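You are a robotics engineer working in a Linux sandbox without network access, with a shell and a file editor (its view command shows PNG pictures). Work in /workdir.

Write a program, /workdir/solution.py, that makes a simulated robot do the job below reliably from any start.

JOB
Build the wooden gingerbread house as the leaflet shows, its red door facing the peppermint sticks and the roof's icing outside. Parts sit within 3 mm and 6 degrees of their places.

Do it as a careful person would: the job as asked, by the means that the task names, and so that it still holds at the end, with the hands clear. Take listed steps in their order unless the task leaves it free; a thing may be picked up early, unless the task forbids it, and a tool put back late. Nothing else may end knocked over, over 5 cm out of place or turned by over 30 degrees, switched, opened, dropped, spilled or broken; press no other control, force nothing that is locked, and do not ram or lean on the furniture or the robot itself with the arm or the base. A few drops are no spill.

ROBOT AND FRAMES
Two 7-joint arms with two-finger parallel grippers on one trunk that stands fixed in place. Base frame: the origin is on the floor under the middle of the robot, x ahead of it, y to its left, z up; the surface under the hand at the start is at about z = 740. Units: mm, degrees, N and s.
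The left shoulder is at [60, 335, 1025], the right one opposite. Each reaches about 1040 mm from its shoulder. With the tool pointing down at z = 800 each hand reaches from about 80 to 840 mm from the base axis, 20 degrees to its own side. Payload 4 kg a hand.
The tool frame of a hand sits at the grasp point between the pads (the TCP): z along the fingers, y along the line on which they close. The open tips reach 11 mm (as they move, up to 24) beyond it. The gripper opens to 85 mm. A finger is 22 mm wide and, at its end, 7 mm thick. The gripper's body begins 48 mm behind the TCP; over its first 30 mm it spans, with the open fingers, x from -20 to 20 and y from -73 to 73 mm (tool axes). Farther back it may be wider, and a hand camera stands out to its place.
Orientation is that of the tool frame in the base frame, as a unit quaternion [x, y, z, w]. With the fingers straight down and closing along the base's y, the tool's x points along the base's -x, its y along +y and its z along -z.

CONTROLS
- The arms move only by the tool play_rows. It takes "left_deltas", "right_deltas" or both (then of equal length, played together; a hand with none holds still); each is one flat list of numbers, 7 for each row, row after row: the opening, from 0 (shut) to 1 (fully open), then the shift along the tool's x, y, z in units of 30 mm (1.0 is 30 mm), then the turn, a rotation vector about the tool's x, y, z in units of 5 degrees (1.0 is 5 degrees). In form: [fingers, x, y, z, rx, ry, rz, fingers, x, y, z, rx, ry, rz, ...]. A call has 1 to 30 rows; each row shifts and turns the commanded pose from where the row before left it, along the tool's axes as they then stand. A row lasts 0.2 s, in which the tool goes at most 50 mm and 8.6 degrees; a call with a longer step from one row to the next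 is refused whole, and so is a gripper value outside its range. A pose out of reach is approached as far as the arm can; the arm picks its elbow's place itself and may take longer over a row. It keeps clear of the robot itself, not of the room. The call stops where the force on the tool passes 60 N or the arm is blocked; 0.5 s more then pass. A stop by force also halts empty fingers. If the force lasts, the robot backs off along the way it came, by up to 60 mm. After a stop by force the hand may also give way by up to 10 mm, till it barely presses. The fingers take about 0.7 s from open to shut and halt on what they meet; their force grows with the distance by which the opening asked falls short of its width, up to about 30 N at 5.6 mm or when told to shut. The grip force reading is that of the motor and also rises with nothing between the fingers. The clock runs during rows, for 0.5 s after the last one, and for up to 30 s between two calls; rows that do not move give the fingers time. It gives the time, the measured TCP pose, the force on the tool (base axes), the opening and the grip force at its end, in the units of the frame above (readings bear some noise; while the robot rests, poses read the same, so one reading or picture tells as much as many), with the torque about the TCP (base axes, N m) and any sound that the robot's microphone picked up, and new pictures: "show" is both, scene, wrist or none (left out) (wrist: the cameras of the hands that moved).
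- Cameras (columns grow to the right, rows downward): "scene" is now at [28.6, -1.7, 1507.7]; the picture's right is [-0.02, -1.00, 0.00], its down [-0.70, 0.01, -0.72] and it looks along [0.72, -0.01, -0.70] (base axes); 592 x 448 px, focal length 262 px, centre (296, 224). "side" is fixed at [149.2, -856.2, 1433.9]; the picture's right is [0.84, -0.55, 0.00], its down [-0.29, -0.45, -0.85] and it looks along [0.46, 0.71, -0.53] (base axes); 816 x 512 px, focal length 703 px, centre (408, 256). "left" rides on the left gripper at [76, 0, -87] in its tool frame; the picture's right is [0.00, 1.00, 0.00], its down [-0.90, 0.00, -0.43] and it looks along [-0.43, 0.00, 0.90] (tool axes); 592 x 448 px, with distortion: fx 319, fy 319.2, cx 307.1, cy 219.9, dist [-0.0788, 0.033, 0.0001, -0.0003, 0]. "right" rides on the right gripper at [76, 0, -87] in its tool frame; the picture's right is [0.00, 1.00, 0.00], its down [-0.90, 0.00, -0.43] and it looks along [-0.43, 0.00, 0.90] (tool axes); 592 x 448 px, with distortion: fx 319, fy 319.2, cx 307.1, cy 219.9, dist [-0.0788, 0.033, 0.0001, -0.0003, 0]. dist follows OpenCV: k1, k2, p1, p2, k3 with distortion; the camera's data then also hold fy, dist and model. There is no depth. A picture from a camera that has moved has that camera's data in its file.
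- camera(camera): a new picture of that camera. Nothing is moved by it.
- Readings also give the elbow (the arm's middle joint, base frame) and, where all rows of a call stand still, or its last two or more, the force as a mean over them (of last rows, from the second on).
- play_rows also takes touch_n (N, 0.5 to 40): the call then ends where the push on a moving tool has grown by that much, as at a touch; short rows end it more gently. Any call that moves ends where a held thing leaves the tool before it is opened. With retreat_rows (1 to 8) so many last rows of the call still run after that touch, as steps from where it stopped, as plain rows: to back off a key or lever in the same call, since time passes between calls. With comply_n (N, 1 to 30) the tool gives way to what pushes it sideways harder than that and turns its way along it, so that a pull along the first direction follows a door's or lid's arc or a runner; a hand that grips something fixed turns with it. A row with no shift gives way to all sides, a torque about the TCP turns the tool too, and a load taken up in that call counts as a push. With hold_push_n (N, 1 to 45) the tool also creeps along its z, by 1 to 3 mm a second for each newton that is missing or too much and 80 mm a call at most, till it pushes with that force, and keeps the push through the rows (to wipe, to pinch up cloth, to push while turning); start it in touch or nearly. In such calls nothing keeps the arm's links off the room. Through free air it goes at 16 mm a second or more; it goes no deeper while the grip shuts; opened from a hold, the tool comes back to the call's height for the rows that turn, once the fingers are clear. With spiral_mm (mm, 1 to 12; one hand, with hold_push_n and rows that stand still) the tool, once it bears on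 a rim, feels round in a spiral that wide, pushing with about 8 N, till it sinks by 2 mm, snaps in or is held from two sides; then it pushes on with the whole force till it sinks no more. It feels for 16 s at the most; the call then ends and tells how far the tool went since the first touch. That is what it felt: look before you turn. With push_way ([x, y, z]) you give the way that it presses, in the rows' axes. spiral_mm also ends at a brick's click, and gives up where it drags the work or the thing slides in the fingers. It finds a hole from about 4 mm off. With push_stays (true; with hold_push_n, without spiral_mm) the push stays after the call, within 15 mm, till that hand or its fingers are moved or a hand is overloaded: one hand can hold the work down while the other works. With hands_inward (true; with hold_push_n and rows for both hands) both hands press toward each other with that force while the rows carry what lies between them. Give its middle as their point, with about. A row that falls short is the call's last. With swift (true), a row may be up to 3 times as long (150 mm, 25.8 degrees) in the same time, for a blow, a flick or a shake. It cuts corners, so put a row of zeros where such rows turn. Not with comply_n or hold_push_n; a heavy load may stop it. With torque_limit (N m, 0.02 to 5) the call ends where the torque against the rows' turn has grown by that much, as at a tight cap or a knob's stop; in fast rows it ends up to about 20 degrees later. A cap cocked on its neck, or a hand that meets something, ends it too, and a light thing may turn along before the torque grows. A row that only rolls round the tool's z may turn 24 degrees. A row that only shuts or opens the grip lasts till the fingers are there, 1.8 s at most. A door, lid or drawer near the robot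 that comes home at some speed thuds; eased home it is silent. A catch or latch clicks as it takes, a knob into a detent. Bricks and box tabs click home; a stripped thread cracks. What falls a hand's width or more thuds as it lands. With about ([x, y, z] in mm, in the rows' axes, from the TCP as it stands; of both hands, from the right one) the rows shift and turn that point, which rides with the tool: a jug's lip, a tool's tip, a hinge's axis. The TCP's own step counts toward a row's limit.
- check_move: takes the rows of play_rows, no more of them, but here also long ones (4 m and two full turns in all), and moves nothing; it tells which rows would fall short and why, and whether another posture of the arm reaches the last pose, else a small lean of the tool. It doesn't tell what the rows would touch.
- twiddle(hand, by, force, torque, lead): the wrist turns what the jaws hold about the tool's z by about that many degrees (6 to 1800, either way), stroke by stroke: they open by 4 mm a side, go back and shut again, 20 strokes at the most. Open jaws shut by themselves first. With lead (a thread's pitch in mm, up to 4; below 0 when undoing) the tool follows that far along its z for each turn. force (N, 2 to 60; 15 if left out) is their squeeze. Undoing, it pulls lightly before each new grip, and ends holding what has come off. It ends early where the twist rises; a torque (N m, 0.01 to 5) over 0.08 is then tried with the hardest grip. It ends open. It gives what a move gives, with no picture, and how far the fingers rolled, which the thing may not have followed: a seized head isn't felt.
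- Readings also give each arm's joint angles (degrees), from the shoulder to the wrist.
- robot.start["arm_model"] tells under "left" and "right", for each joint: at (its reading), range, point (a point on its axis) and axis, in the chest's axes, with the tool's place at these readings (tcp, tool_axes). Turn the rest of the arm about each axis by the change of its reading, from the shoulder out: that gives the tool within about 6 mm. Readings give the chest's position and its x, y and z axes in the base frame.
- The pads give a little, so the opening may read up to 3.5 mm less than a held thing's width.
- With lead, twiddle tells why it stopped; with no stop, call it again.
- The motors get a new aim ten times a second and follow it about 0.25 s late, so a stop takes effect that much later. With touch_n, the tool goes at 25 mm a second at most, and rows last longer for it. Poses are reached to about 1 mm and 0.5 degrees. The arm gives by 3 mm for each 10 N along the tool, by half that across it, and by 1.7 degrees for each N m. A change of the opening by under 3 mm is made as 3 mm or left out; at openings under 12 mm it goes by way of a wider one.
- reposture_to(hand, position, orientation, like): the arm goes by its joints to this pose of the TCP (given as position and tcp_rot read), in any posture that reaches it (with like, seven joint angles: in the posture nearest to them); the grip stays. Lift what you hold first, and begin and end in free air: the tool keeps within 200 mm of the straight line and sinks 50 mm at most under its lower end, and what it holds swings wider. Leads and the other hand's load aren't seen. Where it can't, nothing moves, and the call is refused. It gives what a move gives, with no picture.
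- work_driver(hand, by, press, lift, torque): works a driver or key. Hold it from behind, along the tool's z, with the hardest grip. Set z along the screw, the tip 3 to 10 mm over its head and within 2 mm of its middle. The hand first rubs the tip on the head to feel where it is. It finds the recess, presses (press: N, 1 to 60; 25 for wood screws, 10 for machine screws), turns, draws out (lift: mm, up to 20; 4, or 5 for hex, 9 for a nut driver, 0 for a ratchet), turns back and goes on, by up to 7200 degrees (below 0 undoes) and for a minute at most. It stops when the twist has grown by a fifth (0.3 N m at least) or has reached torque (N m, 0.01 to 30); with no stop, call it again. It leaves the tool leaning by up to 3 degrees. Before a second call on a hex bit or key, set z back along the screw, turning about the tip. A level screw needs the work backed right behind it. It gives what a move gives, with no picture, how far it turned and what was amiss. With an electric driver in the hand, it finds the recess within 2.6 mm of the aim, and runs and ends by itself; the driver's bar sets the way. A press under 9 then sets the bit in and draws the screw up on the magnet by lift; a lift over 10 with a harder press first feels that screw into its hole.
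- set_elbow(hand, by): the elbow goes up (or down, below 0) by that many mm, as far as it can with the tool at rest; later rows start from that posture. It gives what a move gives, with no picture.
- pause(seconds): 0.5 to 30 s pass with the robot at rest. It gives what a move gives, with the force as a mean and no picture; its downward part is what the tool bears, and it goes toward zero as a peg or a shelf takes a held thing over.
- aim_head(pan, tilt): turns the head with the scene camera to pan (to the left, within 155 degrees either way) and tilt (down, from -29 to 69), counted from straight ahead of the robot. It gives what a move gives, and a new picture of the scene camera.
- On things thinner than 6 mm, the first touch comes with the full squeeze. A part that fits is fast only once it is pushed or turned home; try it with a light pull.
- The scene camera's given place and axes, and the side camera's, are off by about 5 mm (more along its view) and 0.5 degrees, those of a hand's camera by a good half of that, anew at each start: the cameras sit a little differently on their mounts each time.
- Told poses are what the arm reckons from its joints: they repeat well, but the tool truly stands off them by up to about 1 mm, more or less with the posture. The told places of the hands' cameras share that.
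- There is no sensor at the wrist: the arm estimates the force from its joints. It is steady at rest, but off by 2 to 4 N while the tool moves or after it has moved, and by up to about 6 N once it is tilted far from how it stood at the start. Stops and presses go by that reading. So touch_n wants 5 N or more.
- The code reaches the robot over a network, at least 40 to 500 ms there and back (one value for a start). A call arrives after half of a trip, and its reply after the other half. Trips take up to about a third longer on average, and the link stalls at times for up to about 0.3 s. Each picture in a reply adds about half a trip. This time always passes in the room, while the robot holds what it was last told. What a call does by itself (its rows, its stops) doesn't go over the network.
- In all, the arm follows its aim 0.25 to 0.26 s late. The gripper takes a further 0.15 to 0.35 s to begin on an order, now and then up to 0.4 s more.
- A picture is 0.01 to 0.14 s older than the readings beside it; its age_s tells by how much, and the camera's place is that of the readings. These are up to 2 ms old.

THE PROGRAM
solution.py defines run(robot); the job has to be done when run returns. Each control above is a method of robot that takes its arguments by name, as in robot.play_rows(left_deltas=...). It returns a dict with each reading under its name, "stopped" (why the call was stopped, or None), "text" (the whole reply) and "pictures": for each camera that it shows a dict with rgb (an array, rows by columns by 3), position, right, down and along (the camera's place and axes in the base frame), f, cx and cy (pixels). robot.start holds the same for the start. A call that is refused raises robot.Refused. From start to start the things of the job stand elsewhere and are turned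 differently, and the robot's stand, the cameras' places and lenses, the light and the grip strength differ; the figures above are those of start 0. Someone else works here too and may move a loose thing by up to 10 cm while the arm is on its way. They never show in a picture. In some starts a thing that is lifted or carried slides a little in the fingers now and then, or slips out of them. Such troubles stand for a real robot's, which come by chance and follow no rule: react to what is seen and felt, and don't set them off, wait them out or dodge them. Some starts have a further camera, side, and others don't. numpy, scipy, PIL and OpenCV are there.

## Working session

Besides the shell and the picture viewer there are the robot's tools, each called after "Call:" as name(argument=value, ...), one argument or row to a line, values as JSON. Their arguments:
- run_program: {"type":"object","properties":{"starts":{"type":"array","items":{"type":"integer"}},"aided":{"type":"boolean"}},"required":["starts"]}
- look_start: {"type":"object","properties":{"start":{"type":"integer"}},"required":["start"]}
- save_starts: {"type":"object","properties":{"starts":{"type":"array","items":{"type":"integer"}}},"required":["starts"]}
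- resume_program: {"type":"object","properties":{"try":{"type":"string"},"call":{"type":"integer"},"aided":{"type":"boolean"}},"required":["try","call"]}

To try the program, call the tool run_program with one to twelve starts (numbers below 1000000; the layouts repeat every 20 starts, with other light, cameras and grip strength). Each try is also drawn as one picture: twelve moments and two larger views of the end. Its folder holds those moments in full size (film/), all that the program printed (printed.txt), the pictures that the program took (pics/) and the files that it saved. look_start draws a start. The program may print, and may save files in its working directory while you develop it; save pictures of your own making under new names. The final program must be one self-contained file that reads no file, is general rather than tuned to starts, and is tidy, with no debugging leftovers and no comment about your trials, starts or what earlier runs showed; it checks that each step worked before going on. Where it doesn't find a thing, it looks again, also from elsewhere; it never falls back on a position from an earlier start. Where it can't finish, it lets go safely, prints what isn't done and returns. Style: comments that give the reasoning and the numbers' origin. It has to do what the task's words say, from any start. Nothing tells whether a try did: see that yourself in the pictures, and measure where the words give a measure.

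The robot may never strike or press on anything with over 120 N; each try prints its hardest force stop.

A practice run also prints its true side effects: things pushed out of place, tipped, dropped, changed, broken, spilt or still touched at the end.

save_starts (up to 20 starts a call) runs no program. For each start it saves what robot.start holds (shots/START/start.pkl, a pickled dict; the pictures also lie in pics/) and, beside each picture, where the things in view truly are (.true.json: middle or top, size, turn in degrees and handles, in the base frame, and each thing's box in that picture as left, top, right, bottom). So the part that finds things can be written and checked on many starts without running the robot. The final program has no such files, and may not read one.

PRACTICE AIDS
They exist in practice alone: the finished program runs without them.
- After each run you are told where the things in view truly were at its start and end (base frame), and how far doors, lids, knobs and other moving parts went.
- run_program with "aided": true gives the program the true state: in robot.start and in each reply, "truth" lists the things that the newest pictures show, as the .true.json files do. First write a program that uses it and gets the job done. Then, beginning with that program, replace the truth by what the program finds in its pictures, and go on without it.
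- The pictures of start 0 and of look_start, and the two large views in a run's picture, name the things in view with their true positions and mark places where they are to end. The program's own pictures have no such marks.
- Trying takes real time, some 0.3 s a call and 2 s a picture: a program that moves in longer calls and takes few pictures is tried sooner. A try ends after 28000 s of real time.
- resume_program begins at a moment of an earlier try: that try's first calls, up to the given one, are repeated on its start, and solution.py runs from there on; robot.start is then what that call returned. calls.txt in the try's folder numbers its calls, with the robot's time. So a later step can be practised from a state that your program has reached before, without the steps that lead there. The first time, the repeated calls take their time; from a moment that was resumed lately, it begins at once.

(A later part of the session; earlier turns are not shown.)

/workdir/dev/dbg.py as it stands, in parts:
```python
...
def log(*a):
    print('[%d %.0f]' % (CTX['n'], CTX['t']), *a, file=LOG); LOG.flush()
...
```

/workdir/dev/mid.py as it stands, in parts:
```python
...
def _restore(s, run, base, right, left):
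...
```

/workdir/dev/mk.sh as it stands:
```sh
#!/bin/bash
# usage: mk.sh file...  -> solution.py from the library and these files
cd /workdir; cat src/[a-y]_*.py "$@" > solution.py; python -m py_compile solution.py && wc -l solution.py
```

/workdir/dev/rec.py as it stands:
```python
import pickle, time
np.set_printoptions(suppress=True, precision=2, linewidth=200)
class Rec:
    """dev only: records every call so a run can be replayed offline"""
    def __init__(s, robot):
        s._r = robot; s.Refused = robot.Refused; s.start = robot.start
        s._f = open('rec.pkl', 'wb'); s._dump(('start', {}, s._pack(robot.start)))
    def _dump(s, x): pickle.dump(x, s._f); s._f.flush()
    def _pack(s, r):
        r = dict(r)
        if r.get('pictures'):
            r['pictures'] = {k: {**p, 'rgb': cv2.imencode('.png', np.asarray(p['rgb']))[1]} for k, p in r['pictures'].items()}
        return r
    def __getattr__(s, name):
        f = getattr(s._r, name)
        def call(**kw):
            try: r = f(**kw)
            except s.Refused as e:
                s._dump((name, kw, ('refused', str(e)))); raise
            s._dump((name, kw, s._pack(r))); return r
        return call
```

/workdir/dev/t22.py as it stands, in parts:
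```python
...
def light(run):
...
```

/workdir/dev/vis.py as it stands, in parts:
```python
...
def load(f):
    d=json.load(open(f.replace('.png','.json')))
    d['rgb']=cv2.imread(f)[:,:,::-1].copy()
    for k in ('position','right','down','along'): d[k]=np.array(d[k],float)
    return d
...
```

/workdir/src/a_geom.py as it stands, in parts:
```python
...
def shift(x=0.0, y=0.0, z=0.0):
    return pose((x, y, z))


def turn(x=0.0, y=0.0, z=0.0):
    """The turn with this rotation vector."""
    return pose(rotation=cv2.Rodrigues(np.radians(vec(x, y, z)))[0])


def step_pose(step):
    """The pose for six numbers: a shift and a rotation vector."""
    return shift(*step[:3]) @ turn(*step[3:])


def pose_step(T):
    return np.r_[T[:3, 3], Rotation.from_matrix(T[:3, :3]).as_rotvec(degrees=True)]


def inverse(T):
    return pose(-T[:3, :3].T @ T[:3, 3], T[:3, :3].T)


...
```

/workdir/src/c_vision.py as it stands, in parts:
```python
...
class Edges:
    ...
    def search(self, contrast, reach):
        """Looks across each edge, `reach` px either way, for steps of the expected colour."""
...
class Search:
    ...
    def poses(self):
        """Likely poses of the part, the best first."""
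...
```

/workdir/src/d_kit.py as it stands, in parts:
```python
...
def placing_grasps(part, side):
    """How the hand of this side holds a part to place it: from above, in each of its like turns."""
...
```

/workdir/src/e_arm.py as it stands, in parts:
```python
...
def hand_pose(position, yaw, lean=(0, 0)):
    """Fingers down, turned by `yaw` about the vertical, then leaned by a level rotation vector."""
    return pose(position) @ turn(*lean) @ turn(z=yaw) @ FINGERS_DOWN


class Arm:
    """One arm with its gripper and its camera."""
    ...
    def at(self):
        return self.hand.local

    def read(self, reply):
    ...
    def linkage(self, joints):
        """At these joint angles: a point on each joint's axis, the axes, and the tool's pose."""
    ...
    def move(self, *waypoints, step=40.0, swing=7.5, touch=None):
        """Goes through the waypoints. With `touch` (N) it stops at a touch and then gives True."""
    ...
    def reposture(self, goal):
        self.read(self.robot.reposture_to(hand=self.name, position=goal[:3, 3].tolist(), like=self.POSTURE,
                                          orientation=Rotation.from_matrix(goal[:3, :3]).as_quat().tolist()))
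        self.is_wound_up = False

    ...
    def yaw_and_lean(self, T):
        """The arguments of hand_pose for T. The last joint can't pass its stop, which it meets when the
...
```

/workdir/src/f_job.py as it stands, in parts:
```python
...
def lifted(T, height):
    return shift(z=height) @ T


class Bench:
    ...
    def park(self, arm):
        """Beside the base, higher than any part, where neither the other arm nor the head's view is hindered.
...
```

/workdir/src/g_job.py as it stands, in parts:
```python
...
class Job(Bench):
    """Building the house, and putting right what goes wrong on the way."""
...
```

Call:
resume_program(
  try="036_start179",
  call=445,
)

```text
start 179: the program ran to its end; ended at 888 s after 249 calls; force stops 0; side effects: house tree0 is still touched; picture: runs/038_start179/film.png
truly, at the start (base frame, mm): door gable middle [462.0, 150.0, 825.0], turned -90.0 degrees; window gable middle [514.0, 150.0, 825.0], turned -90.0 degrees; side wall panel middle [414.0, 150.0, 799.0], turned -90.0 degrees; side wall panel middle [364.0, 150.0, 799.0], turned -90.0 degrees; roof panel middle [517.0, -350.0, 801.0], turned -90.0 degrees; roof panel middle [467.0, -350.0, 801.0], turned -90.0 degrees; chimney middle [404.0, -350.0, 792.0], turned -90.0 degrees; fir tree middle [309.0, 190.0, 802.0], turned -90.0 degrees; fir tree middle [309.0, 110.0, 802.0], turned -90.0 degrees; peppermint stick middle [364.0, -295.0, 790.0], turned -90.0 degrees; peppermint stick middle [364.0, -405.0, 790.0], turned -90.0 degrees; red gumdrop middle [309.0, -405.0, 777.0], turned -90.0 degrees; yellow gumdrop middle [309.0, -295.0, 777.0], turned -90.0 degrees; green gumdrop middle [309.0, -350.0, 777.0], turned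 -90.0 degrees; slotted block middle [409.0, -350.0, 763.0], turned -90.0 degrees; snow base middle [399.0, -100.0, 764.0], turned -90.0 degrees
truly, at the end (base frame, mm): door gable middle [383.0, -100.0, 827.0], turned -90.0 degrees; side wall panel middle [429.0, -150.0, 801.0], turned -180.0 degrees; roof panel middle [430.0, -67.0, 865.0], turned 180.0 degrees; roof panel middle [430.0, -133.0, 865.0], turned 0.0 degrees; chimney middle [429.0, -100.0, 902.0], turned -90.0 degrees; fir tree middle [328.0, 18.0, 859.0], turned 173.0 degrees; fir tree middle [377.0, -2.0, 804.0], turned -89.0 degrees; peppermint stick middle [352.0, -68.0, 792.0], turned -1.0 degrees; peppermint stick middle [352.0, -132.0, 792.0], turned 0.0 degrees; red gumdrop middle [309.0, -405.0, 777.0], turned -90.0 degrees; yellow gumdrop middle [309.0, -295.0, 777.0], turned -90.0 degrees; green gumdrop middle [309.0, -350.0, 777.0], turned -90.0 degrees; slotted block middle [409.0, 150.0, 763.0], turned -90.0 degrees; snow base middle [399.0, -100.0, 764.0], turned -90.0 degrees; oak pastry board middle [409.0, -100.0, 747.0], turned -90.0 degrees; slotted block middle [409.0, -350.0, 763.0], turned -90.0 degrees
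the left elbow would meet the wall; trying again
the left hand cannot rise clear of the parts; trying again
the left hand cannot rise clear of the parts; trying again
the left hand cannot rise clear of the parts; trying again
the left elbow would meet the wall; trying again
the left elbow would meet the wall; trying again
the left elbow would meet the wall; trying again
the left elbow would meet the wall; trying again
the left elbow would meet the wall; trying again
the left elbow would meet the wall; trying again
the left elbow would meet the wall; trying again
the left elbow would meet the wall; trying again
the left elbow would meet the wall; trying again
the left elbow would meet the wall; trying again
Not finished: the right tree gave trouble too often. Not done: right tree, red gumdrop, yellow gumdrop, green gumdrop.
time 888 calls 249
```

```bash
cd /workdir; grep -v "fit \|MOUNT" runs/038_start179/log.txt | sed 's/  */ /g; s/\[ /[/g' | cut -c1-230 | head -60
```

```text
[0 671] calibrate right
[0 671] calibrate left
[0 671] best right tree match 0.77 n 618 at [236. -71.12 751.26] tilt 102 
[0 671] best right tree match 0.77 n 618 at [236. -71.13 751.26] tilt 102 
[0 671] tree 0.7686084142394822 [216.75 -71.08 797.4 ]
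[0 671] hand_over left
[3 686] ELBOW left 8 14 raised 0 gaps [235.61 -29.23] [12.4 27.4 -29.7 138.2 46. -9.8 -128.1]
[5 690] SET_ELBOW left 40 [282.0, 349.0, 1380.9] [-3.4, 32.4, -26.5, 138.8, 78.4, -23.3, -170.6] None head pan, tilt: [-8.8, 61.8]
[5 690] ELBOW left 2 6 raised 1 gaps [181.24 -46.18] [-3.4 32.4 -26.5 138.8 78.4 -23.3 -170.6]
[7 692] SET_ELBOW left 40 [314.9, 444.1, 1338.9] [-22.5, 42.3, -49.3, 137.0, 81.4, -9.1, -176.5] None head pan, tilt: [-8.8, 61.8]
[8 693] SET_ELBOW left 40 [314.9, 444.1, 1338.9] [-22.5, 42.3, -49.3, 137.0, 81.4, -9.1, -176.5] None head pan, tilt: [-8.8, 61.8]
[9 694] SET_ELBOW left 40 [314.9, 444.1, 1338.9] [-22.5, 42.3, -49.3, 137.0, 81.4, -9.1, -176.5] None head pan, tilt: [-8.8, 61.8]
[10 695] SET_ELBOW left 40 [314.9, 444.1, 1338.9] [-22.5, 42.3, -49.3, 137.0, 81.4, -9.1, -176.5] None head pan, tilt: [-8.8, 61.8]
[10 695] TROUBLE in hand_over the left elbow would meet the wall
[12 696] SET_ELBOW left 40 [314.9, 444.1, 1338.9] [-22.5, 42.3, -49.3, 137.0, 81.4, -9.1, -176.5] None head pan, tilt: [-8.8, 61.8]
[13 697] SET_ELBOW left 40 [314.9, 444.1, 1338.9] [-22.5, 42.3, -49.3, 137.0, 81.4, -9.1, -176.5] None head pan, tilt: [-8.8, 61.8]
[14 698] SET_ELBOW left 40 [314.9, 444.1, 1338.9] [-22.5, 42.3, -49.3, 137.0, 81.4, -9.1, -176.5] None head pan, tilt: [-8.8, 61.8]
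[15 698] SET_ELBOW left 40 [314.9, 444.1, 1338.9] [-22.5, 42.3, -49.3, 137.0, 81.4, -9.1, -176.5] None head pan, tilt: [-8.8, 61.8]
[16 699] SET_ELBOW left 40 [314.9, 444.1, 1338.9] [-22.5, 42.3, -49.3, 137.0, 81.4, -9.1, -176.5] None head pan, tilt: [-8.8, 61.8]
[17 700] SET_ELBOW left 40 [314.9, 444.1, 1338.9] [-22.5, 42.3, -49.3, 137.0, 81.4, -9.1, -176.5] None head pan, tilt: [-8.8, 61.8]
[18 701] SET_ELBOW left 40 [314.9, 444.1, 1338.9] [-22.5, 42.3, -49.3, 137.0, 81.4, -9.1, -176.5] None head pan, tilt: [-8.8, 61.8]
[19 702] SET_ELBOW left 40 [314.9, 444.1, 1338.9] [-22.5, 42.3, -49.3, 137.0, 81.4, -9.1, -176.5] None head pan, tilt: [-8.8, 61.8]
[20 703] SET_ELBOW left 60 [314.9, 444.1, 1338.9] [-22.5, 42.3, -49.3, 137.0, 81.4, -9.1, -176.5] None head pan, tilt: [-8.8, 61.8]
[22 704] SET_ELBOW left 40 [314.9, 444.1, 1338.9] [-22.5, 42.3, -49.3, 137.0, 81.4, -9.1, -176.5] None head pan, tilt: [-8.8, 61.8]
[23 705] SET_ELBOW left 40 [314.9, 444.1, 1338.9] [-22.5, 42.3, -49.3, 137.0, 81.4, -9.1, -176.5] None head pan, tilt: [-8.8, 61.8]
[24 706] SET_ELBOW left 40 [314.9, 444.1, 1338.9] [-22.5, 42.3, -49.3, 137.0, 81.4, -9.1, -176.5] None head pan, tilt: [-8.8, 61.8]
[25 707] SET_ELBOW left 40 [314.9, 444.1, 1338.9] [-22.5, 42.3, -49.3, 137.0, 81.4, -9.1, -176.5] None head pan, tilt: [-8.8, 61.8]
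[26 708] SET_ELBOW left 40 [314.9, 444.1, 1338.9] [-22.5, 42.3, -49.3, 137.0, 81.4, -9.1, -176.5] None head pan, tilt: [-8.8, 61.8]
[27 709] SET_ELBOW left 40 [314.9, 444.1, 1338.9] [-22.5, 42.3, -49.3, 137.0, 81.4, -9.1, -176.5] None head pan, tilt: [-8.8, 61.8]
[28 710] SET_ELBOW left 40 [314.9, 444.1, 1338.9] [-22.5, 42.3, -49.3, 137.0, 81.4, -9.1, -176.5] None head pan, tilt: [-8.8, 61.8]
[29 711] SET_ELBOW left 40 [314.9, 444.1, 1338.9] [-22.5, 42.3, -49.3, 137.0, 81.4, -9.1, -176.5] None head pan, tilt: [-8.8, 61.8]
[30 712] SET_ELBOW left 60 [314.9, 444.1, 1338.9] [-22.5, 42.3, -49.3, 137.0, 81.4, -9.1, -176.5] None head pan, tilt: [-8.8, 61.8]
[32 713] SET_ELBOW left 40 [314.9, 444.1, 1338.9] [-22.5, 42.3, -49.3, 137.0, 81.4, -9.1, -176.5] None head pan, tilt: [-8.8, 61.8]
[33 714] SET_ELBOW left 40 [314.9, 444.1, 1338.9] [-22.5, 42.3, -49.3, 137.0, 81.4, -9.1, -176.5] None head pan, tilt: [-8.8, 61.8]
[34 715] SET_ELBOW left 40 [314.9, 444.1, 1338.9] [-22.5, 42.3, -49.3, 137.0, 81.4, -9.1, -176.5] None head pan, tilt: [-8.8, 61.8]
[35 716] SET_ELBOW left 40 [314.9, 444.1, 1338.9] [-22.5, 42.3, -49.3, 137.0, 81.4, -9.1, -176.5] None head pan, tilt: [-8.8, 61.8]
[36 716] SET_ELBOW left 40 [314.9, 444.1, 1338.9] [-22.5, 42.3, -49.3, 137.0, 81.4, -9.1, -176.5] None head pan, tilt: [-8.8, 61.8]
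[37 717] SET_ELBOW left 40 [314.9, 444.1, 1338.9] [-22.5, 42.3, -49.3, 137.0, 81.4, -9.1, -176.5] None head pan, tilt: [-8.8, 61.8]
[38 718] SET_ELBOW left 40 [314.9, 444.1, 1338.9] [-22.5, 42.3, -49.3, 137.0, 81.4, -9.1, -176.5] None head pan, tilt: [-8.8, 61.8]
[39 719] SET_ELBOW left 40 [314.9, 444.1, 1338.9] [-22.5, 42.3, -49.3, 137.0, 81.4, -9.1, -176.5] None head pan, tilt: [-8.8, 61.8]
[40 720] SET_ELBOW left 60 [314.9, 444.1, 1338.9] [-22.5, 42.3, -49.3, 137.0, 81.4, -9.1, -176.5] None head pan, tilt: [-8.8, 61.8]
[40 720] set_down left
[42 721] SET_ELBOW left 40 [314.9, 444.1, 1338.9] [-22.5, 42.3, -49.3, 137.0, 81.4, -9.1, -176.5] None head pan, tilt: [-8.8, 61.8]
[43 722] SET_ELBOW left 40 [314.9, 444.1, 1338.9] [-22.5, 42.3, -49.3, 137.0, 81.4, -9.1, -176.5] None head pan, tilt: [-8.8, 61.8]
[44 723] SET_ELBOW left 40 [314.9, 444.1, 1338.9] [-22.5, 42.3, -49.3, 137.0, 81.4, -9.1, -176.5] None head pan, tilt: [-8.8, 61.8]
[45 724] SET_ELBOW left 40 [314.9, 444.1, 1338.9] [-22.5, 42.3, -49.3, 137.0, 81.4, -9.1, -176.5] None head pan, tilt: [-8.8, 61.8]
[47 725] SET_ELBOW left 40 [314.9, 444.1, 1338.9] [-22.5, 42.3, -49.3, 137.0, 81.4, -9.1, -176.5] None head pan, tilt: [-8.8, 61.8]
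[48 726] SET_ELBOW left 40 [314.9, 444.1, 1338.9] [-22.5, 42.3, -49.3, 137.0, 81.4, -9.1, -176.5] None head pan, tilt: [-8.8, 61.8]
[49 727] SET_ELBOW left 40 [314.9, 444.1, 1338.9] [-22.5, 42.3, -49.3, 137.0, 81.4, -9.1, -176.5] None head pan, tilt: [-8.8, 61.8]
[50 728] SET_ELBOW left 40 [314.9, 444.1, 1338.9] [-22.5, 42.3, -49.3, 137.0, 81.4, -9.1, -176.5] None head pan, tilt: [-8.8, 61.8]
[52 729] SET_ELBOW left 40 [314.9, 444.1, 1338.9] [-22.5, 42.3, -49.3, 137.0, 81.4, -9.1, -176.5] None head pan, tilt: [-8.8, 61.8]
[53 730] SET_ELBOW left 40 [314.9, 444.1, 1338.9] [-22.5, 42.3, -49.3, 137.0, 81.4, -9.1, -176.5] None head pan, tilt: [-8.8, 61.8]
[54 731] SET_ELBOW left 40 [314.9, 444.1, 1338.9] [-22.5, 42.3, -49.3, 137.0, 81.4, -9.1, -176.5] None head pan, tilt: [-8.8, 61.8]
[55 732] SET_ELBOW left 40 [314.9, 444.1, 1338.9] [-22.5, 42.3, -49.3, 137.0, 81.4, -9.1, -176.5] None head pan, tilt: [-8.8, 61.8]
[56 733] SET_ELBOW left 40 [314.9, 444.1, 1338.9] [-22.5, 42.3, -49.3, 137.0, 81.4, -9.1, -176.5] None head pan, tilt: [-8.8, 61.8]
[57 734] SET_ELBOW left 40 [314.9, 444.1, 1338.9] [-22.5, 42.3, -49.3, 137.0, 81.4, -9.1, -176.5] None head pan, tilt: [-8.8, 61.8]
[58 734] SET_ELBOW left 40 [314.9, 444.1, 1338.9] [-22.5, 42.3, -49.3, 137.0, 81.4, -9.1, -176.5] None head pan, tilt: [-8.8, 61.8]
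[59 735] SET_ELBOW left 40 [314.9, 444.1, 1338.9] [-22.5, 42.3, -49.3, 137.0, 81.4, -9.1, -176.5] None head pan, tilt: [-8.8, 61.8]
[59 735] TROUBLE in set_down the left elbow would meet the wall
[59 735] set_down left
```

```bash
cd /workdir && cat > solution.py <<'EOF'
import pickle
def run(robot):
    r = robot.pause(seconds=0.5)
    print(r['text'])
    print(robot.start['arm_model']['right']['range'], robot.start['arm_model']['left']['range'])
EOF
```

```text
(no output)
```

Call:
resume_program(
  try="036_start179",
  call=506,
)

```text
start 179: the program ran to its end; ended at 821 s after 1 calls; force stops 0; side effects: house tree0 is still touched; picture: runs/039_start179/film.png
truly, at the start (base frame, mm): door gable middle [462.0, 150.0, 825.0], turned -90.0 degrees; window gable middle [514.0, 150.0, 825.0], turned -90.0 degrees; side wall panel middle [414.0, 150.0, 799.0], turned -90.0 degrees; side wall panel middle [364.0, 150.0, 799.0], turned -90.0 degrees; roof panel middle [517.0, -350.0, 801.0], turned -90.0 degrees; roof panel middle [467.0, -350.0, 801.0], turned -90.0 degrees; chimney middle [404.0, -350.0, 792.0], turned -90.0 degrees; fir tree middle [309.0, 190.0, 802.0], turned -90.0 degrees; fir tree middle [309.0, 110.0, 802.0], turned -90.0 degrees; peppermint stick middle [364.0, -295.0, 790.0], turned -90.0 degrees; peppermint stick middle [364.0, -405.0, 790.0], turned -90.0 degrees; red gumdrop middle [309.0, -405.0, 777.0], turned -90.0 degrees; yellow gumdrop middle [309.0, -295.0, 777.0], turned -90.0 degrees; green gumdrop middle [309.0, -350.0, 777.0], turned -90.0 degrees; slotted block middle [409.0, -350.0, 763.0], turned -90.0 degrees; snow base middle [399.0, -100.0, 764.0], turned -90.0 degrees
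truly, at the end (base frame, mm): door gable middle [383.0, -100.0, 827.0], turned -90.0 degrees; side wall panel middle [429.0, -150.0, 801.0], turned -180.0 degrees; roof panel middle [430.0, -67.0, 865.0], turned 180.0 degrees; roof panel middle [430.0, -133.0, 865.0], turned 0.0 degrees; chimney middle [429.0, -100.0, 902.0], turned -90.0 degrees; fir tree middle [346.0, 30.0, 905.0], turned 156.0 degrees; fir tree middle [377.0, -2.0, 804.0], turned -89.0 degrees; peppermint stick middle [352.0, -68.0, 792.0], turned -1.0 degrees; peppermint stick middle [352.0, -132.0, 792.0], turned 0.0 degrees; red gumdrop middle [309.0, -405.0, 777.0], turned -90.0 degrees; yellow gumdrop middle [309.0, -295.0, 777.0], turned -90.0 degrees; green gumdrop middle [309.0, -350.0, 777.0], turned -90.0 degrees; snow base middle [399.0, -100.0, 764.0], turned -90.0 degrees; oak pastry board middle [409.0, -100.0, 747.0], turned -90.0 degrees; slotted block middle [409.0, 150.0, 763.0], turned -90.0 degrees; slotted block middle [409.0, -350.0, 763.0], turned -90.0 degrees
time_s: 821.3
left_position: [426.7, 210.6, 1013.9]
left_tcp_rot: [0.711, -0.703, -0.001, -0.001]
left_force: [-0.3, -0.2, -0.7]
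left_mean force: [-0.26, -0.28, -0.64]
left_ft_torque: [0.0, -0.19, -0.24]
left_grip_width: 34.0
left_grasp_force: 0.2
left_joint angles: [-28.4, 25.4, -66.8, 96.8, 24.4, 74.1, 46.1]
left_elbow: [210.0, 422.1, 1407.1]
right_position: [338.8, 10.8, 926.2]
right_tcp_rot: [0.907, -0.18, 0.076, -0.373]
right_force: [-0.5, 1.0, 0.0]
right_mean force: [-0.51, 0.94, 0.04]
right_ft_torque: [-0.13, -0.02, -0.08]
right_grip_width: 6.1
right_grasp_force: 34.5
right_joint angles: [9.0, 18.1, -32.2, 139.5, -140.7, 18.6, 79.2]
right_elbow: [186.9, -316.0, 1426.1]
chest position: [0.0, 0.1, 1024.9]
chest axes: [[1.0, 0.0, 0.0], [0.0, 1.0, 0.0], [0.0, 0.0, 1.0]]
head pan, tilt: [-8.8, 61.8]
hardest press of base, trunk or arm so far: 51 N
stops so far: 1
[[-175.0, 175.0], [-126.0, 126.0], [-175.0, 175.0], [2.0, 145.0], [-175.0, 175.0], [-117.0, 117.0], [-175.0, 175.0]] [[-175.0, 175.0], [-126.0, 126.0], [-175.0, 175.0], [2.0, 145.0], [-175.0, 175.0], [-117.0, 117.0], [-175.0, 175.0]]
```

```bash
cd /workdir && cat > dev/t59.py <<'EOF'
exec(open('/workdir/dev/lib.py').read())
import re
# light records: (run, call, name, kw, joints..., phase)
out=[]
for d in sorted(glob.glob('runs/0*/rec.pkl')):
    run=d.split('/')[1]
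    if run<'019' or run[:3] in ('028','029','030','032','033','038'): continue
    phase={}
    for l in open(f'runs/{run}/log.txt'):
        m=re.match(r'\[(\d+) \d+\] (calibrate|pick|insert|lay_roof|fetch|poke|hand_over|straighten|inspect|find|verify|set_down|measure_hold)',l)
        if m: phase[int(m[1])+1]=m[2]
    R=[]; ph=''
    with open(d,'rb') as f:
        while True:
            try: n,kw,r=pickle.load(f)
            except EOFError: break
            ph=phase.get(len(R),ph)
            if isinstance(r,dict): r={k:v for k,v in r.items() if k not in ('pictures','truth','text')}
            R.append((n,kw,r,ph))
    m=re.search(r'MOUNT right .* base \[(.*?)\]',open(f'runs/{run}/log.txt').read())
    out.append((run,np.array(m[1].split(),float),R))
pickle.dump(out,open('/tmp/light.pkl','wb')); print(len(out))
EOF
time python dev/t59.py
```

```text
49
real	0m10.905s
user	0m6.643s
sys	0m2.359s
```

```bash
cd /workdir && cat > dev/t60.py <<'EOF'
exec(open('/workdir/dev/lib.py').read())
import collections
L=pickle.load(open('/tmp/light.pkl','rb'))
def predict(arm, poses):
    joints=arm.joints; points,axes,tool=arm.linkage(joints); Q=[]
    for goal in poses:
        for _ in range(2):
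            miss = pose_step(inverse(tool) @ goal).reshape(2, 3) @ tool[:3, :3].T
            rates = np.c_[np.radians(np.cross(axes, tool[:3, 3] - points)), axes].T
            joints = joints + np.clip(np.linalg.pinv(rates) @ miss.ravel(), -20, 20)
            points, axes, tool = arm.linkage(joints)
        Q.append(joints)
    return np.array(Q)
rows=[]
for run,base,R in L:
    class Rb: start=R[0][2]
    arms={n:Arm(Rb,n) for n in ('left','right')}; last=R[0][2]
    for i,(n,kw,r,ph) in enumerate(R):
        if n=='play_rows' and isinstance(r,dict) and not r['stopped']:
            name='left' if 'left_deltas' in kw else 'right'; arm=arms[name]; arm.read(last)
            d=np.reshape(kw[name+'_deltas'],(-1,7))
            if len(d)>=5 and 'touch_n' not in kw:
                T=arm.at; poses=[]
                for row in d: T=T@step_pose(np.r_[row[1:4]*30,row[4:]*5]); poses.append(T)
                Q=predict(arm,poses); q=np.array(r[name+'_joint angles'])
                rows.append(dict(run=run,i=i,ph=ph,name=name,q0=arm.joints,Q=Q,q=q))
        if isinstance(r,dict) and 'left_position' in r: last=r
pickle.dump(rows,open('/tmp/pred.pkl','wb')); print(len(rows))
EOF
time python dev/t60.py
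cat > dev/t61.py <<'EOF'
import pickle,numpy as np,collections
np.set_printoptions(suppress=True, precision=0, linewidth=200)
rows=pickle.load(open('/tmp/pred.pkl','rb'))
hi=np.array([175,126,175,145,175,117,175]); lo=-hi; lo[3]=2
by=collections.defaultdict(list)
for r in rows:
    Q=r['Q']; r['err']=abs(Q[-1]-r['q']).max(); r['m']=np.minimum(hi-Q,Q-lo).min(0); r['j2']=Q[:,1].min(); r['j6']=Q[:,5].min()
    by[r['ph']].append(r)
for ph,v in by.items():
    p=lambda k,qs: np.percentile([r[k] for r in v],qs)
    M=np.array([r['m'] for r in v])
    print('%-12s n %4d err'%(ph,len(v)),p('err',[50,90,99,100]),'j2',p('j2',[0,1,5,50]),'j6',p('j6',[0,1,5,50]),'margins p1',np.percentile(M,1,axis=0),'min',M.min(0))
for lim in ((-200,0),(0,10),(10,20),(20,30),(30,200)):
    v=[r['err'] for r in rows if lim[0]<=r['j6']<lim[1] and r['m'].min()>3 and r['j2']>10]; print('j6',lim,len(v),v and np.percentile(v,[50,90,99,100]))
for lim in ((-200,0),(0,5),(5,10),(10,15),(15,200)):
    v=[r['err'] for r in rows if lim[0]<=r['j2']<lim[1] and r['m'].min()>3 and r['j6']>20]; print('j2',lim,len(v),v and np.percentile(v,[50,90,99,100]))
for lim in ((-200,0),(0,5),(5,10),(10,20),(20,200)):
    v=[r['err'] for r in rows if lim[0]<=r['m'].min()<lim[1] and r['j2']>10 and r['j6']>20]; print('margin',lim,len(v),v and np.percentile(v,[50,90,99,100]))
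EOF
python dev/t61.py
```

```text
5590
             n   93 err [1. 1. 2. 2.] j2 [-45.   4.  10.  17.] j6 [68. 68. 68. 70.] margins p1 [115.  87.  82.  43. 136.  25.  17.] min [ 37.  81.  73.  42. 130.  18.  11.]
calibrate    n  441 err [1. 1. 2. 2.] j2 [13. 15. 16. 30.] j6 [18. 19. 20. 55.] margins p1 [129.  70. 112.  27. 130.  34.  59.] min [127.  69. 108.  23. 126.  33.  55.]
pick         n  825 err [1. 2. 3. 4.] j2 [-58.  -3.   2.  19.] j6 [35. 42. 51. 63.] margins p1 [117.  62.  89.  18. 117.   6.  55.] min [ 33.  59.  44.   8. 105.  -2.  49.]
insert       n 1011 err [ 1.  1.  2. 12.] j2 [-41.  14.  18.  33.] j6 [ 4. 10. 34. 53.] margins p1 [128.  66.  96.   8. 103.  29.  48.] min [29. 54. 17.  3. 49. 26. -0.]
find         n  641 err [  1.   4.  90. 127.] j2 [-68. -61. -52.  18.] j6 [ 2. 15. 30. 55.] margins p1 [ 29.  61.  37.   1. 103.   5. -16.] min [  1.  55.   9.  -2.  89.  -2. -94.]
inspect      n 1112 err [ 1.  2. 14. 92.] j2 [-63. -56. -30.  30.] j6 [-117.   21.   39.   63.] margins p1 [ 35.  59.  25.   6. 108.  -2.  12.] min [  9.  42.  -8. -16.  16. -15.  -2.]
fetch        n  174 err [ 1.  2. 19. 56.] j2 [-63. -57. -53.  26.] j6 [-112. -104.  -20.   51.] margins p1 [22. 58. 23.  4. 19.  4.  6.] min [ 3. 50.  2.  3. 16. -2.  1.]
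set_down     n   51 err [  1.   3. 100. 172.] j2 [-53. -53. -46.  26.] j6 [-128. -123. -112.   53.] margins p1 [ 22.  35.  23.   2.  24.  -6. -15.] min [ 22.  30.  23.  -1.  18. -11. -29.]
hand_over    n  331 err [ 1.  2. 24. 80.] j2 [-54. -45. -27.  25.] j6 [-78. -72. -18.  30.] margins p1 [-3. 35. 19.  1. 20. 11. -1.] min [-15.  20. -49.  -1. -80.   4.  -7.]
measure_hold n   93 err [ 1.  3. 11. 35.] j2 [-42. -39. -28.  19.] j6 [-115. -113.  -75.   44.] margins p1 [ 1. 47. 39.  8.  7.  4.  2.] min [ -0.  35.  38.   4. -11.   2.  -1.]
verify       n  407 err [ 1.  2.  4. 17.] j2 [-57. -56. -38.  23.] j6 [-111. -105.   34.   57.] margins p1 [35. 58. 30.  6. 20. -1. 21.] min [34. 53. 28.  1. 16. -4. -5.]
lay_roof     n  202 err [0. 1. 1. 2.] j2 [17. 20. 25. 37.] j6 [ 5. 13. 46. 57.] margins p1 [133.  64. 107.  19. 125.  14.  49.] min [118.  62.  95.   8.  69.  12.  34.]
poke         n  172 err [ 1.  7. 50. 52.] j2 [-45. -45. -42.  30.] j6 [ 5.  5. 12. 49.] margins p1 [58. 54. 29. 10. 99. 19.  2.] min [44. 53. 22.  9. 96.  7. -1.]
straighten   n   37 err [ 1.  4.  9. 10.] j2 [-20. -20. -20.  13.] j6 [39. 40. 45. 57.] margins p1 [ 20.  63.  36.  16. 128.   8.  52.] min [ 20.  58.  35.  12. 128.   2.  46.]
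j6 (-200, 0) 80 [ 1.  3.  9. 11.]
j6 (0, 10) 41 [1. 2. 4. 4.]
j6 (10, 20) 91 [1. 2. 4. 8.]
j6 (20, 30) 199 [ 1.  1.  4. 11.]
j6 (30, 200) 4479 [ 1.  1.  3. 18.]
j2 (-200, 0) 325 [  1.   6. 112. 127.]
j2 (0, 5) 64 [ 1.  7. 22. 22.]
j2 (5, 10) 126 [1. 3. 8. 9.]
j2 (10, 15) 396 [ 1.  2.  9. 17.]
j2 (15, 200) 4282 [ 1.  1.  3. 18.]
margin (-200, 0) 57 [ 4. 14. 48. 80.]
margin (0, 5) 46 [ 1. 18. 20. 21.]
margin (5, 10) 103 [ 1.  2. 13. 14.]
margin (10, 20) 706 [ 1.  2.  4. 17.]
margin (20, 200) 3846 [ 1.  1.  2. 17.]
real	1m16.207s
user	1m14.275s
sys	0m0.310s
```

```bash
cd /workdir && cat >> dev/t61.py <<'EOF'
print()
def bad(q): return np.minimum(hi-q,q-lo).min()<3, q[5]<8, q[1]<-5
C=collections.Counter(); N=collections.Counter(); ex=collections.defaultdict(list)
for r in rows:
    if any(bad(r['q0'])): continue
    N[r['ph']]+=1
    B=np.array([bad(q) for q in r['Q']]).any(0)
    for k,nm in enumerate(('limit','wrist','shoulder')):
        if B[k]:
            if nm=='limit': nm+=str(r['m'].argmin()+1)
            C[r['ph'],nm]+=1; ex[r['ph'],nm].append(r)
for (ph,nm),c in sorted(C.items()):
    print(ph,nm,c,'of',N[ph])
    for r in ex[ph,nm][:3]: print('       ',r['run'],r['i'],r['name'],r['q0'],'->',r['q'],'j2 %.0f j6 %.0f m %.0f'%(r['j2'],r['j6'],r['m'].min()))
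EOF
python dev/t61.py | sed -n '/^$/,$p' | sed 's/\. / /g; s/  */ /g'
```

```text
fetch limit6 1 of 139
 034_start165 542 right [ 31 64 -12 22 -2 110 -38.] -> [ -6 38 -46 116 21 39 80.] j2 22 j6 37 m -2
fetch limit7 1 of 139
 031_start151 776 right [ 38 54 6 43 -16 100 -34.] -> [ -6 11 -38 119 8 52 171.] j2 8 j6 52 m 1
find limit4 11 of 554
 019_start36 470 right [ -2 32 -44 116 41 54 36.] -> [-13 -19 -46 142 -4 35 149.] j2 -24 j6 35 m 3
 021_start34 482 left [ 18 14 -22 131 9 36 43.] -> [ 2 35 -86 145 70 60 40.] j2 -11 j6 29 m -2
 027_start122 468 right [ 4 27 -44 124 39 49 36.] -> [ 5 -24 -46 144 -2 40 131.] j2 -28 j6 41 m 2
find limit6 3 of 554
 019_start36 73 left [ 5 27 -59 113 53 53 88.] -> [ 45 70 -28 10 40 115 45.] j2 27 j6 53 m 1
 034_start163 536 right [ 34 40 -75 109 59 78 49.] -> [ 58 65 -34 27 37 112 19.] j2 37 j6 82 m -2
 034_start163 540 right [ 58 64 -35 27 37 112 19.] -> [ 36 33 -16 76 9 72 -52.] j2 35 j6 73 m -1
find limit7 10 of 554
 019_start36 490 right [ 2 36 -37 111 43 61 25.] -> [-16 20 -37 142 82 18 84.] j2 -6 j6 15 m 0
 027_start139 590 right [-15 20 -48 136 41 40 44.] -> [-15 -13 -22 131 -6 61 176.] j2 -14 j6 46 m -6
 031_start143 566 left [-20 30 -37 118 27 41 56.] -> [ 9 16 -2 142 68 5 102.] j2 -6 j6 12 m -4
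find shoulder 48 of 554
 019_start33 76 left [-10 27 -34 105 18 54 58.] -> [-26 -10 -50 138 2 30 153.] j2 -10 j6 30 m 6
 019_start36 470 right [ -2 32 -44 116 41 54 36.] -> [-13 -19 -46 142 -4 35 149.] j2 -24 j6 35 m 3
 019_start36 490 right [ 2 36 -37 111 43 61 25.] -> [-16 20 -37 142 82 18 84.] j2 -6 j6 15 m 0
find wrist 1 of 554
 034_start161 592 right [-37 17 -51 100 14 70 73.] -> [ -89 -22 -131 144 -16 7 149.] j2 -21 j6 7 m 1
hand_over limit4 3 of 273
 027_start122 205 right [ 0 26 -46 138 72 28 82.] -> [-15 21 -48 142 69 22 97.] j2 21 j6 22 m 3
 031_start149 683 right [-37 24 -26 136 -68 40 -22.] -> [ 6 42 -35 143 -156 60 2.] j2 24 j6 37 m 0
 034_start162 608 right [ 14 52 -69 126 62 80 43.] -> [-58 66 -78 138 98 29 -12.] j2 43 j6 30 m 1
hand_over limit5 1 of 273
 027_start139 719 left [ 14 23 -23 124 -103 43 -82.] -> [ 100 36 45 143 -175 68 -63.] j2 23 j6 42 m -80
hand_over limit7 1 of 273
 031_start140 349 left [ -8 48 -49 117 -94 20 67.] -> [ 26 32 -8 120 -114 28 175.] j2 33 j6 18 m -5
hand_over shoulder 1 of 273
 027_start133 116 right [-30 14 -42 100 11 69 76.] -> [-26 -12 -60 128 -34 33 -98.] j2 -11 j6 32 m 17
hand_over wrist 27 of 273
 019_start34 435 right [ 38 30 -19 122 48 24 -77.] -> [ 64 19 2 126 20 2 -152.] j2 17 j6 1 m 18
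 019_start34 590 left [ 0 28 -38 116 25 44 37.] -> [-24 59 -74 130 -8 -5 78.] j2 17 j6 -5 m 15
 019_start34 711 left [ -1 28 -39 116 24 44 38.] -> [-24 59 -74 130 -9 -5 79.] j2 17 j6 -6 m 15
insert limit4 1 of 1001
 025_start99 404 right [-18 26 -38 139 52 36 26.] -> [-16 30 -66 142 73 35 85.] j2 23 j6 34 m 3
insert wrist 2 of 1001
 021_start34 803 left [ -7 36 -54 122 -44 10 25.] -> [ 19 20 -29 137 49 21 104.] j2 20 j6 6 m 7
 034_start165 576 left [-13 41 -56 114 -30 19 83.] -> [ 45 27 -7 120 25 29 108.] j2 26 j6 6 m 21
inspect limit4 1 of 1021
 034_start160 197 right [ 15 39 -26 68 4 67 -35.] -> [ 26 70 -19 9 7 118 -33.] j2 39 j6 67 m -16
inspect limit6 29 of 1021
 019_start34 1105 right [ 31 43 -48 61 30 88 18.] -> [ 32 64 -15 14 1 118 -40.] j2 43 j6 87 m -2
 019_start34 1122 right [ 38 39 -32 61 20 85 25.] -> [ 32 64 -14 15 -0 117 -40.] j2 39 j6 84 m -1
 019_start34 1218 right [ 42 37 -21 61 13 83 29.] -> [ 32 64 -15 14 1 117 -40.] j2 37 j6 83 m -2
inspect shoulder 1 of 1021
 019_start36 494 right [-16 20 -38 141 82 18 84.] -> [ 10 25 -60 114 51 56 83.] j2 -25 j6 21 m 6
pick limit6 5 of 823
 027_start139 551 left [ 46 61 30 30 -37 109 -33.] -> [ 50 2 22 120 -1 58 62.] j2 2 j6 59 m 2
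 031_start146 454 right [ 31 64 -15 22 1 110 -39.] -> [-17 22 -37 91 14 72 67.] j2 22 j6 72 m -2
 031_start146 684 right [ 31 65 -15 21 1 111 -38.] -> [ 15 21 -35 101 21 72 32.] j2 21 j6 72 m -2
poke limit7 5 of 152
 019_start34 1203 right [ -5 12 -19 100 4 69 74.] -> [-22 53 -63 99 7 31 156.] j2 12 j6 32 m 2
 019_start34 1316 right [ -5 12 -19 100 5 69 74.] -> [-22 53 -63 99 6 31 156.] j2 12 j6 32 m 3
 019_start34 1429 right [ -5 12 -19 100 4 69 74.] -> [-22 53 -62 99 5 32 157.] j2 12 j6 32 m 2
poke shoulder 7 of 152
 019_start34 1143 left [-42 16 -48 99 13 70 82.] -> [ -46 -42 -104 133 6 16 104.] j2 -42 j6 16 m 12
 019_start34 1256 left [-43 16 -48 99 13 70 81.] -> [ -46 -42 -103 133 4 16 107.] j2 -42 j6 16 m 12
 019_start34 1369 left [-43 16 -48 100 13 70 81.] -> [ -46 -42 -103 133 4 16 107.] j2 -42 j6 16 m 12
set_down shoulder 2 of 30
 019_start33 168 left [-138 -4 -149 126 3 30 166.] -> [-128 -37 -134 93 -7 64 81.] j2 -38 j6 30 m 9
 019_start33 200 left [-137 -4 -148 126 3 31 167.] -> [-126 -38 -132 93 -9 64 82.] j2 -38 j6 31 m 8
verify limit4 1 of 345
 031_start157 347 right [ 12 22 -36 128 22 35 26.] -> [ 38 17 -31 144 67 30 51.] j2 1 j6 37 m 1
verify limit6 3 of 345
 027_start125 769 right [ 31 65 -15 20 1 111 -39.] -> [-16 21 -36 91 13 72 68.] j2 22 j6 72 m -3
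 031_start146 742 right [ 31 66 -15 20 2 112 -39.] -> [-17 21 -36 91 13 72 68.] j2 22 j6 72 m -4
 034_start165 639 right [ 30 65 -16 22 2 110 -39.] -> [-17 21 -37 91 13 72 68.] j2 22 j6 72 m -1
verify shoulder 6 of 345
 019_start34 1195 left [-103 -3 -126 120 -16 48 -17.] -> [-124 -23 -122 125 -51 55 -54.] j2 -23 j6 49 m 20
 019_start34 1308 left [-100 -3 -124 120 -16 48 -16.] -> [-124 -23 -121 126 -51 55 -54.] j2 -24 j6 49 m 20
 019_start34 1421 left [-100 -3 -122 120 -17 49 -15.] -> [-123 -24 -121 126 -52 55 -55.] j2 -25 j6 49 m 20
```

```bash
cd /workdir && cat >> dev/t61.py <<'EOF'
print('j2 errors')
for lim in ((-200,-40),(-40,-20),(-20,-10),(-10,-5),(-5,0),(0,5)):
    v=[r['err'] for r in rows if lim[0]<=r['j2']<lim[1] and r['m'].min()>3 and r['j6']>8]; print('j2',lim,len(v),v and np.percentile(v,[50,90,99,100]))
EOF
python dev/t61.py | sed -n '/^j2 errors/,$p'
cat > dev/mid2.py <<'EOF'

def run(robot):
    s = Job(robot)
    _restore(s, '036_start179', (399, -100, 774), (13, 18, 23, 28), (36, 41, 46, 51))
    for p in s.kit.parts[:10]: p.parent, p.local, p.state = s.kit.base, p.place, 'placed'
    p, arm = s.kit.parts[10], s.right
    g = placing_grasps(p, -1)[0]
    p.parent, p.local, p.state = arm.hand, inverse(g.pose), 'held'
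    arm.load, arm.grasp, arm.opening, arm.is_wound_up = p, g, 0, True
    try: s.park(arm)
    except Trouble as e: print(e)
    print(arm.at[:3, 3], arm.joints, arm.yaw_and_lean(arm.at))
    rest = s.kit.board.pose @ hand_pose((20, arm.side * 310, 260), arm.side * 90)
    for goal in (rest, lifted(rest, 100), shift(100, 0, 100) @ rest):
        try:
            arm.reposture(goal); print('ok', arm.at[:3, 3], arm.joints); break
        except s.robot.Refused as e: print('refused', e)
EOF
dev/mk.sh dev/rec.py dev/dbg.py dev/mid.py dev/mid2.py
```

```text
j2 errors
j2 (-200, -40) 134 [  1.   5. 119. 125.]
j2 (-40, -20) 113 [ 1.  5. 92. 94.]
j2 (-20, -10) 41 [  2.   7. 107. 127.]
j2 (-10, -5) 13 [3. 5. 9. 9.]
j2 (-5, 0) 44 [ 2.  7. 15. 18.]
j2 (0, 5) 66 [ 1.  6. 22. 22.]
2267 solution.py
```

Call:
resume_program(
  try="036_start179",
  call=506,
)

```text
start 179: the program ran to its end; ended at 834 s after 5 calls; force stops 0; side effects: house tree0 is still touched; picture: runs/040_start179/film.png
truly, at the start (base frame, mm): door gable middle [462.0, 150.0, 825.0], turned -90.0 degrees; window gable middle [514.0, 150.0, 825.0], turned -90.0 degrees; side wall panel middle [414.0, 150.0, 799.0], turned -90.0 degrees; side wall panel middle [364.0, 150.0, 799.0], turned -90.0 degrees; roof panel middle [517.0, -350.0, 801.0], turned -90.0 degrees; roof panel middle [467.0, -350.0, 801.0], turned -90.0 degrees; chimney middle [404.0, -350.0, 792.0], turned -90.0 degrees; fir tree middle [309.0, 190.0, 802.0], turned -90.0 degrees; fir tree middle [309.0, 110.0, 802.0], turned -90.0 degrees; peppermint stick middle [364.0, -295.0, 790.0], turned -90.0 degrees; peppermint stick middle [364.0, -405.0, 790.0], turned -90.0 degrees; red gumdrop middle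 [309.0, -405.0, 777.0], turned -90.0 degrees; yellow gumdrop middle [309.0, -295.0, 777.0], turned -90.0 degrees; green gumdrop middle [309.0, -350.0, 777.0], turned -90.0 degrees; slotted block middle [409.0, -350.0, 763.0], turned -90.0 degrees; snow base middle [399.0, -100.0, 764.0], turned -90.0 degrees
truly, at the end (base frame, mm): door gable middle [383.0, -100.0, 827.0], turned -90.0 degrees; window gable middle [474.0, -100.0, 827.0], turned -90.0 degrees; side wall panel middle [429.0, -150.0, 801.0], turned -180.0 degrees; side wall panel middle [429.0, -50.0, 801.0], turned -180.0 degrees; roof panel middle [430.0, -67.0, 865.0], turned 180.0 degrees; roof panel middle [430.0, -133.0, 865.0], turned 0.0 degrees; chimney middle [429.0, -100.0, 902.0], turned -90.0 degrees; fir tree middle [427.0, -411.0, 984.0], turned -90.0 degrees; fir tree middle [377.0, -2.0, 804.0], turned -89.0 degrees; peppermint stick middle [352.0, -68.0, 792.0], turned -1.0 degrees; peppermint stick middle [352.0, -132.0, 792.0], turned 0.0 degrees; red gumdrop middle [309.0, -405.0, 777.0], turned -90.0 degrees; yellow gumdrop middle [309.0, -295.0, 777.0], turned -90.0 degrees; green gumdrop middle [309.0, -350.0, 777.0], turned -90.0 degrees; slotted block middle [409.0, -350.0, 763.0], turned -90.0 degrees; slotted block middle [409.0, 150.0, 763.0], turned -90.0 degrees
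[ 427.6 -410.2 1013.7] [-48.3  16.7 -46.   98.6  12.6  70.2  89. ] (np.float64(-90.08098342045852), array([0.08, 0.08]))
ok [ 427.6 -410.3 1013.5] [-48.2  16.7 -46.   98.6  12.6  70.2  89. ]
```

```bash
cd /workdir; grep -v "fit \|MOUNT" runs/040_start179/log.txt | sed 's/  */ /g; s/\[ /[/g' | cut -c1-330 | head -30
```

```text
[0 820] calibrate right
[0 820] calibrate left
[3 832] move right at [428. -409.5 1013.9] err [0.46 0.56 0.44] 0.25 w 6.1 q [-45 16 -42 99 11 70 91]
[4 833] REPOSTURE_TO right None [132.0, -422.0, 1429.1] [-48.3, 16.7, -46.0, 98.6, 12.6, 70.2, 89.0] None stops so far: 1
[5 834] REPOSTURE_TO right None [132.0, -422.0, 1429.1] [-48.2, 16.7, -46.0, 98.6, 12.6, 70.2, 89.0] None stops so far: 1
```

```bash
cd /workdir && cat > dev/mid2.py <<'EOF'

def run(robot):
    s = Job(robot)
    _restore(s, '036_start179', (399, -100, 774), (13, 18, 23, 28), (36, 41, 46, 51))
    for p in s.kit.parts[:10]: p.parent, p.local, p.state = s.kit.base, p.place, 'placed'
    p, arm = s.kit.parts[10], s.right
    g = placing_grasps(p, -1)[0]
    p.parent, p.local, p.state = arm.hand, inverse(g.pose), 'held'
    arm.load, arm.grasp, arm.opening, arm.is_wound_up = p, g, 0, True
    rest = s.kit.board.pose @ hand_pose((20, arm.side * 310, 260), arm.side * 90)
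    # straight from the meeting place, which is lower than the chimney and on the far side of the house
    try:
        arm.reposture(rest); print('ok', arm.at[:3, 3], arm.joints)
    except s.robot.Refused as e: print('refused', e); s.park(arm)
    arm = s.left
    for goal in (hand_pose((429, 100, 830), 90), hand_pose((429, -300, 840), 90) @ turn(x=0), hand_pose((429, -100, 880), 90)):
        if goal[1, 3] < -200: s.right.move(shift(0, -200, 50) @ s.right.at)
        try:
            arm.reposture(goal); print('ok', arm.at[:3, 3], arm.joints)
        except s.robot.Refused as e: print('refused', e)
EOF
dev/mk.sh dev/rec.py dev/dbg.py dev/mid.py dev/mid2.py
```

```text
2270 solution.py
```

Call:
resume_program(
  try="036_start179",
  call=506,
)

```text
start 179: the program ran to its end; ended at 839 s after 9 calls; force stops 0; side effects: house roof0 is still touched; house tree0 is still touched; picture: runs/041_start179/film.png
truly, at the start (base frame, mm): door gable middle [462.0, 150.0, 825.0], turned -90.0 degrees; window gable middle [514.0, 150.0, 825.0], turned -90.0 degrees; side wall panel middle [414.0, 150.0, 799.0], turned -90.0 degrees; side wall panel middle [364.0, 150.0, 799.0], turned -90.0 degrees; roof panel middle [517.0, -350.0, 801.0], turned -90.0 degrees; roof panel middle [467.0, -350.0, 801.0], turned -90.0 degrees; chimney middle [404.0, -350.0, 792.0], turned -90.0 degrees; fir tree middle [309.0, 190.0, 802.0], turned -90.0 degrees; fir tree middle [309.0, 110.0, 802.0], turned -90.0 degrees; peppermint stick middle [364.0, -295.0, 790.0], turned -90.0 degrees; peppermint stick middle [364.0, -405.0, 790.0], turned -90.0 degrees; red gumdrop middle [309.0, -405.0, 777.0], turned -90.0 degrees; yellow gumdrop middle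 [309.0, -295.0, 777.0], turned -90.0 degrees; green gumdrop middle [309.0, -350.0, 777.0], turned -90.0 degrees; slotted block middle [409.0, -350.0, 763.0], turned -90.0 degrees; snow base middle [399.0, -100.0, 764.0], turned -90.0 degrees
truly, at the end (base frame, mm): door gable middle [378.0, -140.0, 846.0], turned -90.0 degrees; window gable middle [472.0, -140.0, 845.0], turned -91.0 degrees; side wall panel middle [428.0, -164.0, 801.0], turned 179.0 degrees; side wall panel middle [430.0, -61.0, 801.0], turned 178.0 degrees; roof panel middle [420.0, -153.0, 902.0], turned -180.0 degrees; roof panel middle [423.0, -253.0, 807.0], turned 0.0 degrees; chimney middle [422.0, -310.0, 812.0], turned 89.0 degrees; fir tree middle [427.0, -612.0, 1028.0], turned -90.0 degrees; fir tree middle [380.0, -11.0, 804.0], turned -91.0 degrees; peppermint stick middle [354.0, -76.0, 792.0], turned -2.0 degrees; peppermint stick middle [352.0, -140.0, 792.0], turned -2.0 degrees; red gumdrop middle [309.0, -405.0, 777.0], turned -90.0 degrees; yellow gumdrop middle [309.0, -295.0, 777.0], turned -90.0 degrees; green gumdrop middle [309.0, -350.0, 777.0], turned -90.0 degrees; snow base middle [400.0, -110.0, 764.0], turned -91.0 degrees; oak pastry board middle [409.0, -100.0, 747.0], turned -90.0 degrees
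refused it found no way there; nothing moved
ok [433.61  98.38 828.97] [  6.7  39.4 -37.7 105.2  31.9  46.4  29.1]
refused it found no way there; nothing moved
ok [ 431.63 -101.62  880.22] [ 26.8  51.7 -47.   72.9  37.5  70.8  15.4]
```

```bash
cd /workdir && cat dev/t53.py; cat dev/ed.py; python - <<'EOF'
import pickle,numpy as np
L=pickle.load(open('/tmp/light.pkl','rb'))
print(sorted({(round(b[0],-1),round(b[1],-1)) for r,b,R in L}))
EOF
```

```text
exec(open('/workdir/dev/lib.py').read())
from scipy.spatial import ConvexHull
import sys
class R0: start=pickle.load(open('/workdir/shots/0/start.pkl','rb'))
job=Job(R0()); job.lay_out(shift(449,0,774)); kit=job.kit
for a in job.arms: a.hand.local=kit.board.pose@hand_pose((20,a.side*310,260),a.side*90)
for p in kit.parts: p.state='lost'
def rests(p):
    P=p.shape.corners; H=ConvexHull(P); c=p.shape.skin[0].mean(0); out=[]
    for eq,s in zip(H.equations,H.simplices):
        n=eq[:3]; q=c-(n@c+eq[3])*n; A=P[s]; w=np.linalg.lstsq(np.vstack([A.T,np.ones(3)]),np.r_[q,1],rcond=None)[0]
        key=np.array([n[2],np.hypot(n[0],n[1])]) if p.is_round else np.array([n[0] if p.kind=='roof' else abs(n[0]),abs(n[1]),n[2]])
        if w.min()>-0.02 and all(np.linalg.norm(key-k)>0.15 for k,_,_ in out) and -(n@c+eq[3])<(12 if p.kind in('gable','wall','roof','tree') else 99): out.append((key,n,eq[3]))
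    return out
for i in map(int,sys.argv[1:]):
    p=kit.parts[i]; p.state='loose'; arm=job.right
    for key,n,d in rests(p):
      for yaw in (20,130):
        R=Rotation.align_vectors([[0,0,-1]],[n])[0].as_matrix(); T=turn(z=yaw)@pose(rotation=R); m=apply(T,p.shape.middle)
        T=pose(vec(400-m[0],-250-m[1],772-d))@T; p.put(T,None); t=time.process_time()
        G=list(itertools.islice(job.loose_grasps(arm,p),4))
        def how(g):
            if g.for_placing: return 'P'
            o=takeovers(p,g,1)
            if o: return 'w%.0f T%.0f'%(g.width,room_between(g,o[0]))
            o=stopgaps(p,g,-1); return 'w%.0f S(w%.0f r%.0f n%d)'%(g.width,o[0].width,room_between(g,o[0]),len(o))
        print(p.kind,key.round(1),yaw,[how(g) for g in G],'%.0fs'%(time.process_time()-t),flush=True)
    p.state='lost'
def sub(f,a,b):
    f='/workdir/'+f; s=open(f).read(); assert s.count(a)==1,(f,a,s.count(a)); open(f,'w').write(s.replace(a,b))
def cut(f,a,z,b):
    """replaces from a up to (not including) z"""
    f='/workdir/'+f; s=open(f).read(); assert s.count(a)==1,(f,a,s.count(a)); i=s.index(a); j=s.index(z,i+len(a)) if z else len(s); open(f,'w').write(s[:i]+b+s[j:])
A,B,C,D,E,F,G=('src/'+n for n in ('a_geom.py','b_models.py','c_vision.py','d_kit.py','e_arm.py','f_job.py','g_job.py'))
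[(np.float64(400.0), np.float64(-100.0)), (np.float64(400.0), np.float64(-50.0)), (np.float64(400.0), np.float64(0.0)), (np.float64(400.0), np.float64(50.0)), (np.float64(450.0), np.float64(-50.0)), (np.float64(450.0), np.float64(0.0)), (np.float64(450.0), np.float64(50.0)), (np.float64(450.0), np.float64(100.0)), (np.float64(500.0), np.float64(0.0)), (np.float64(500.0), np.float64(100.0))]
```

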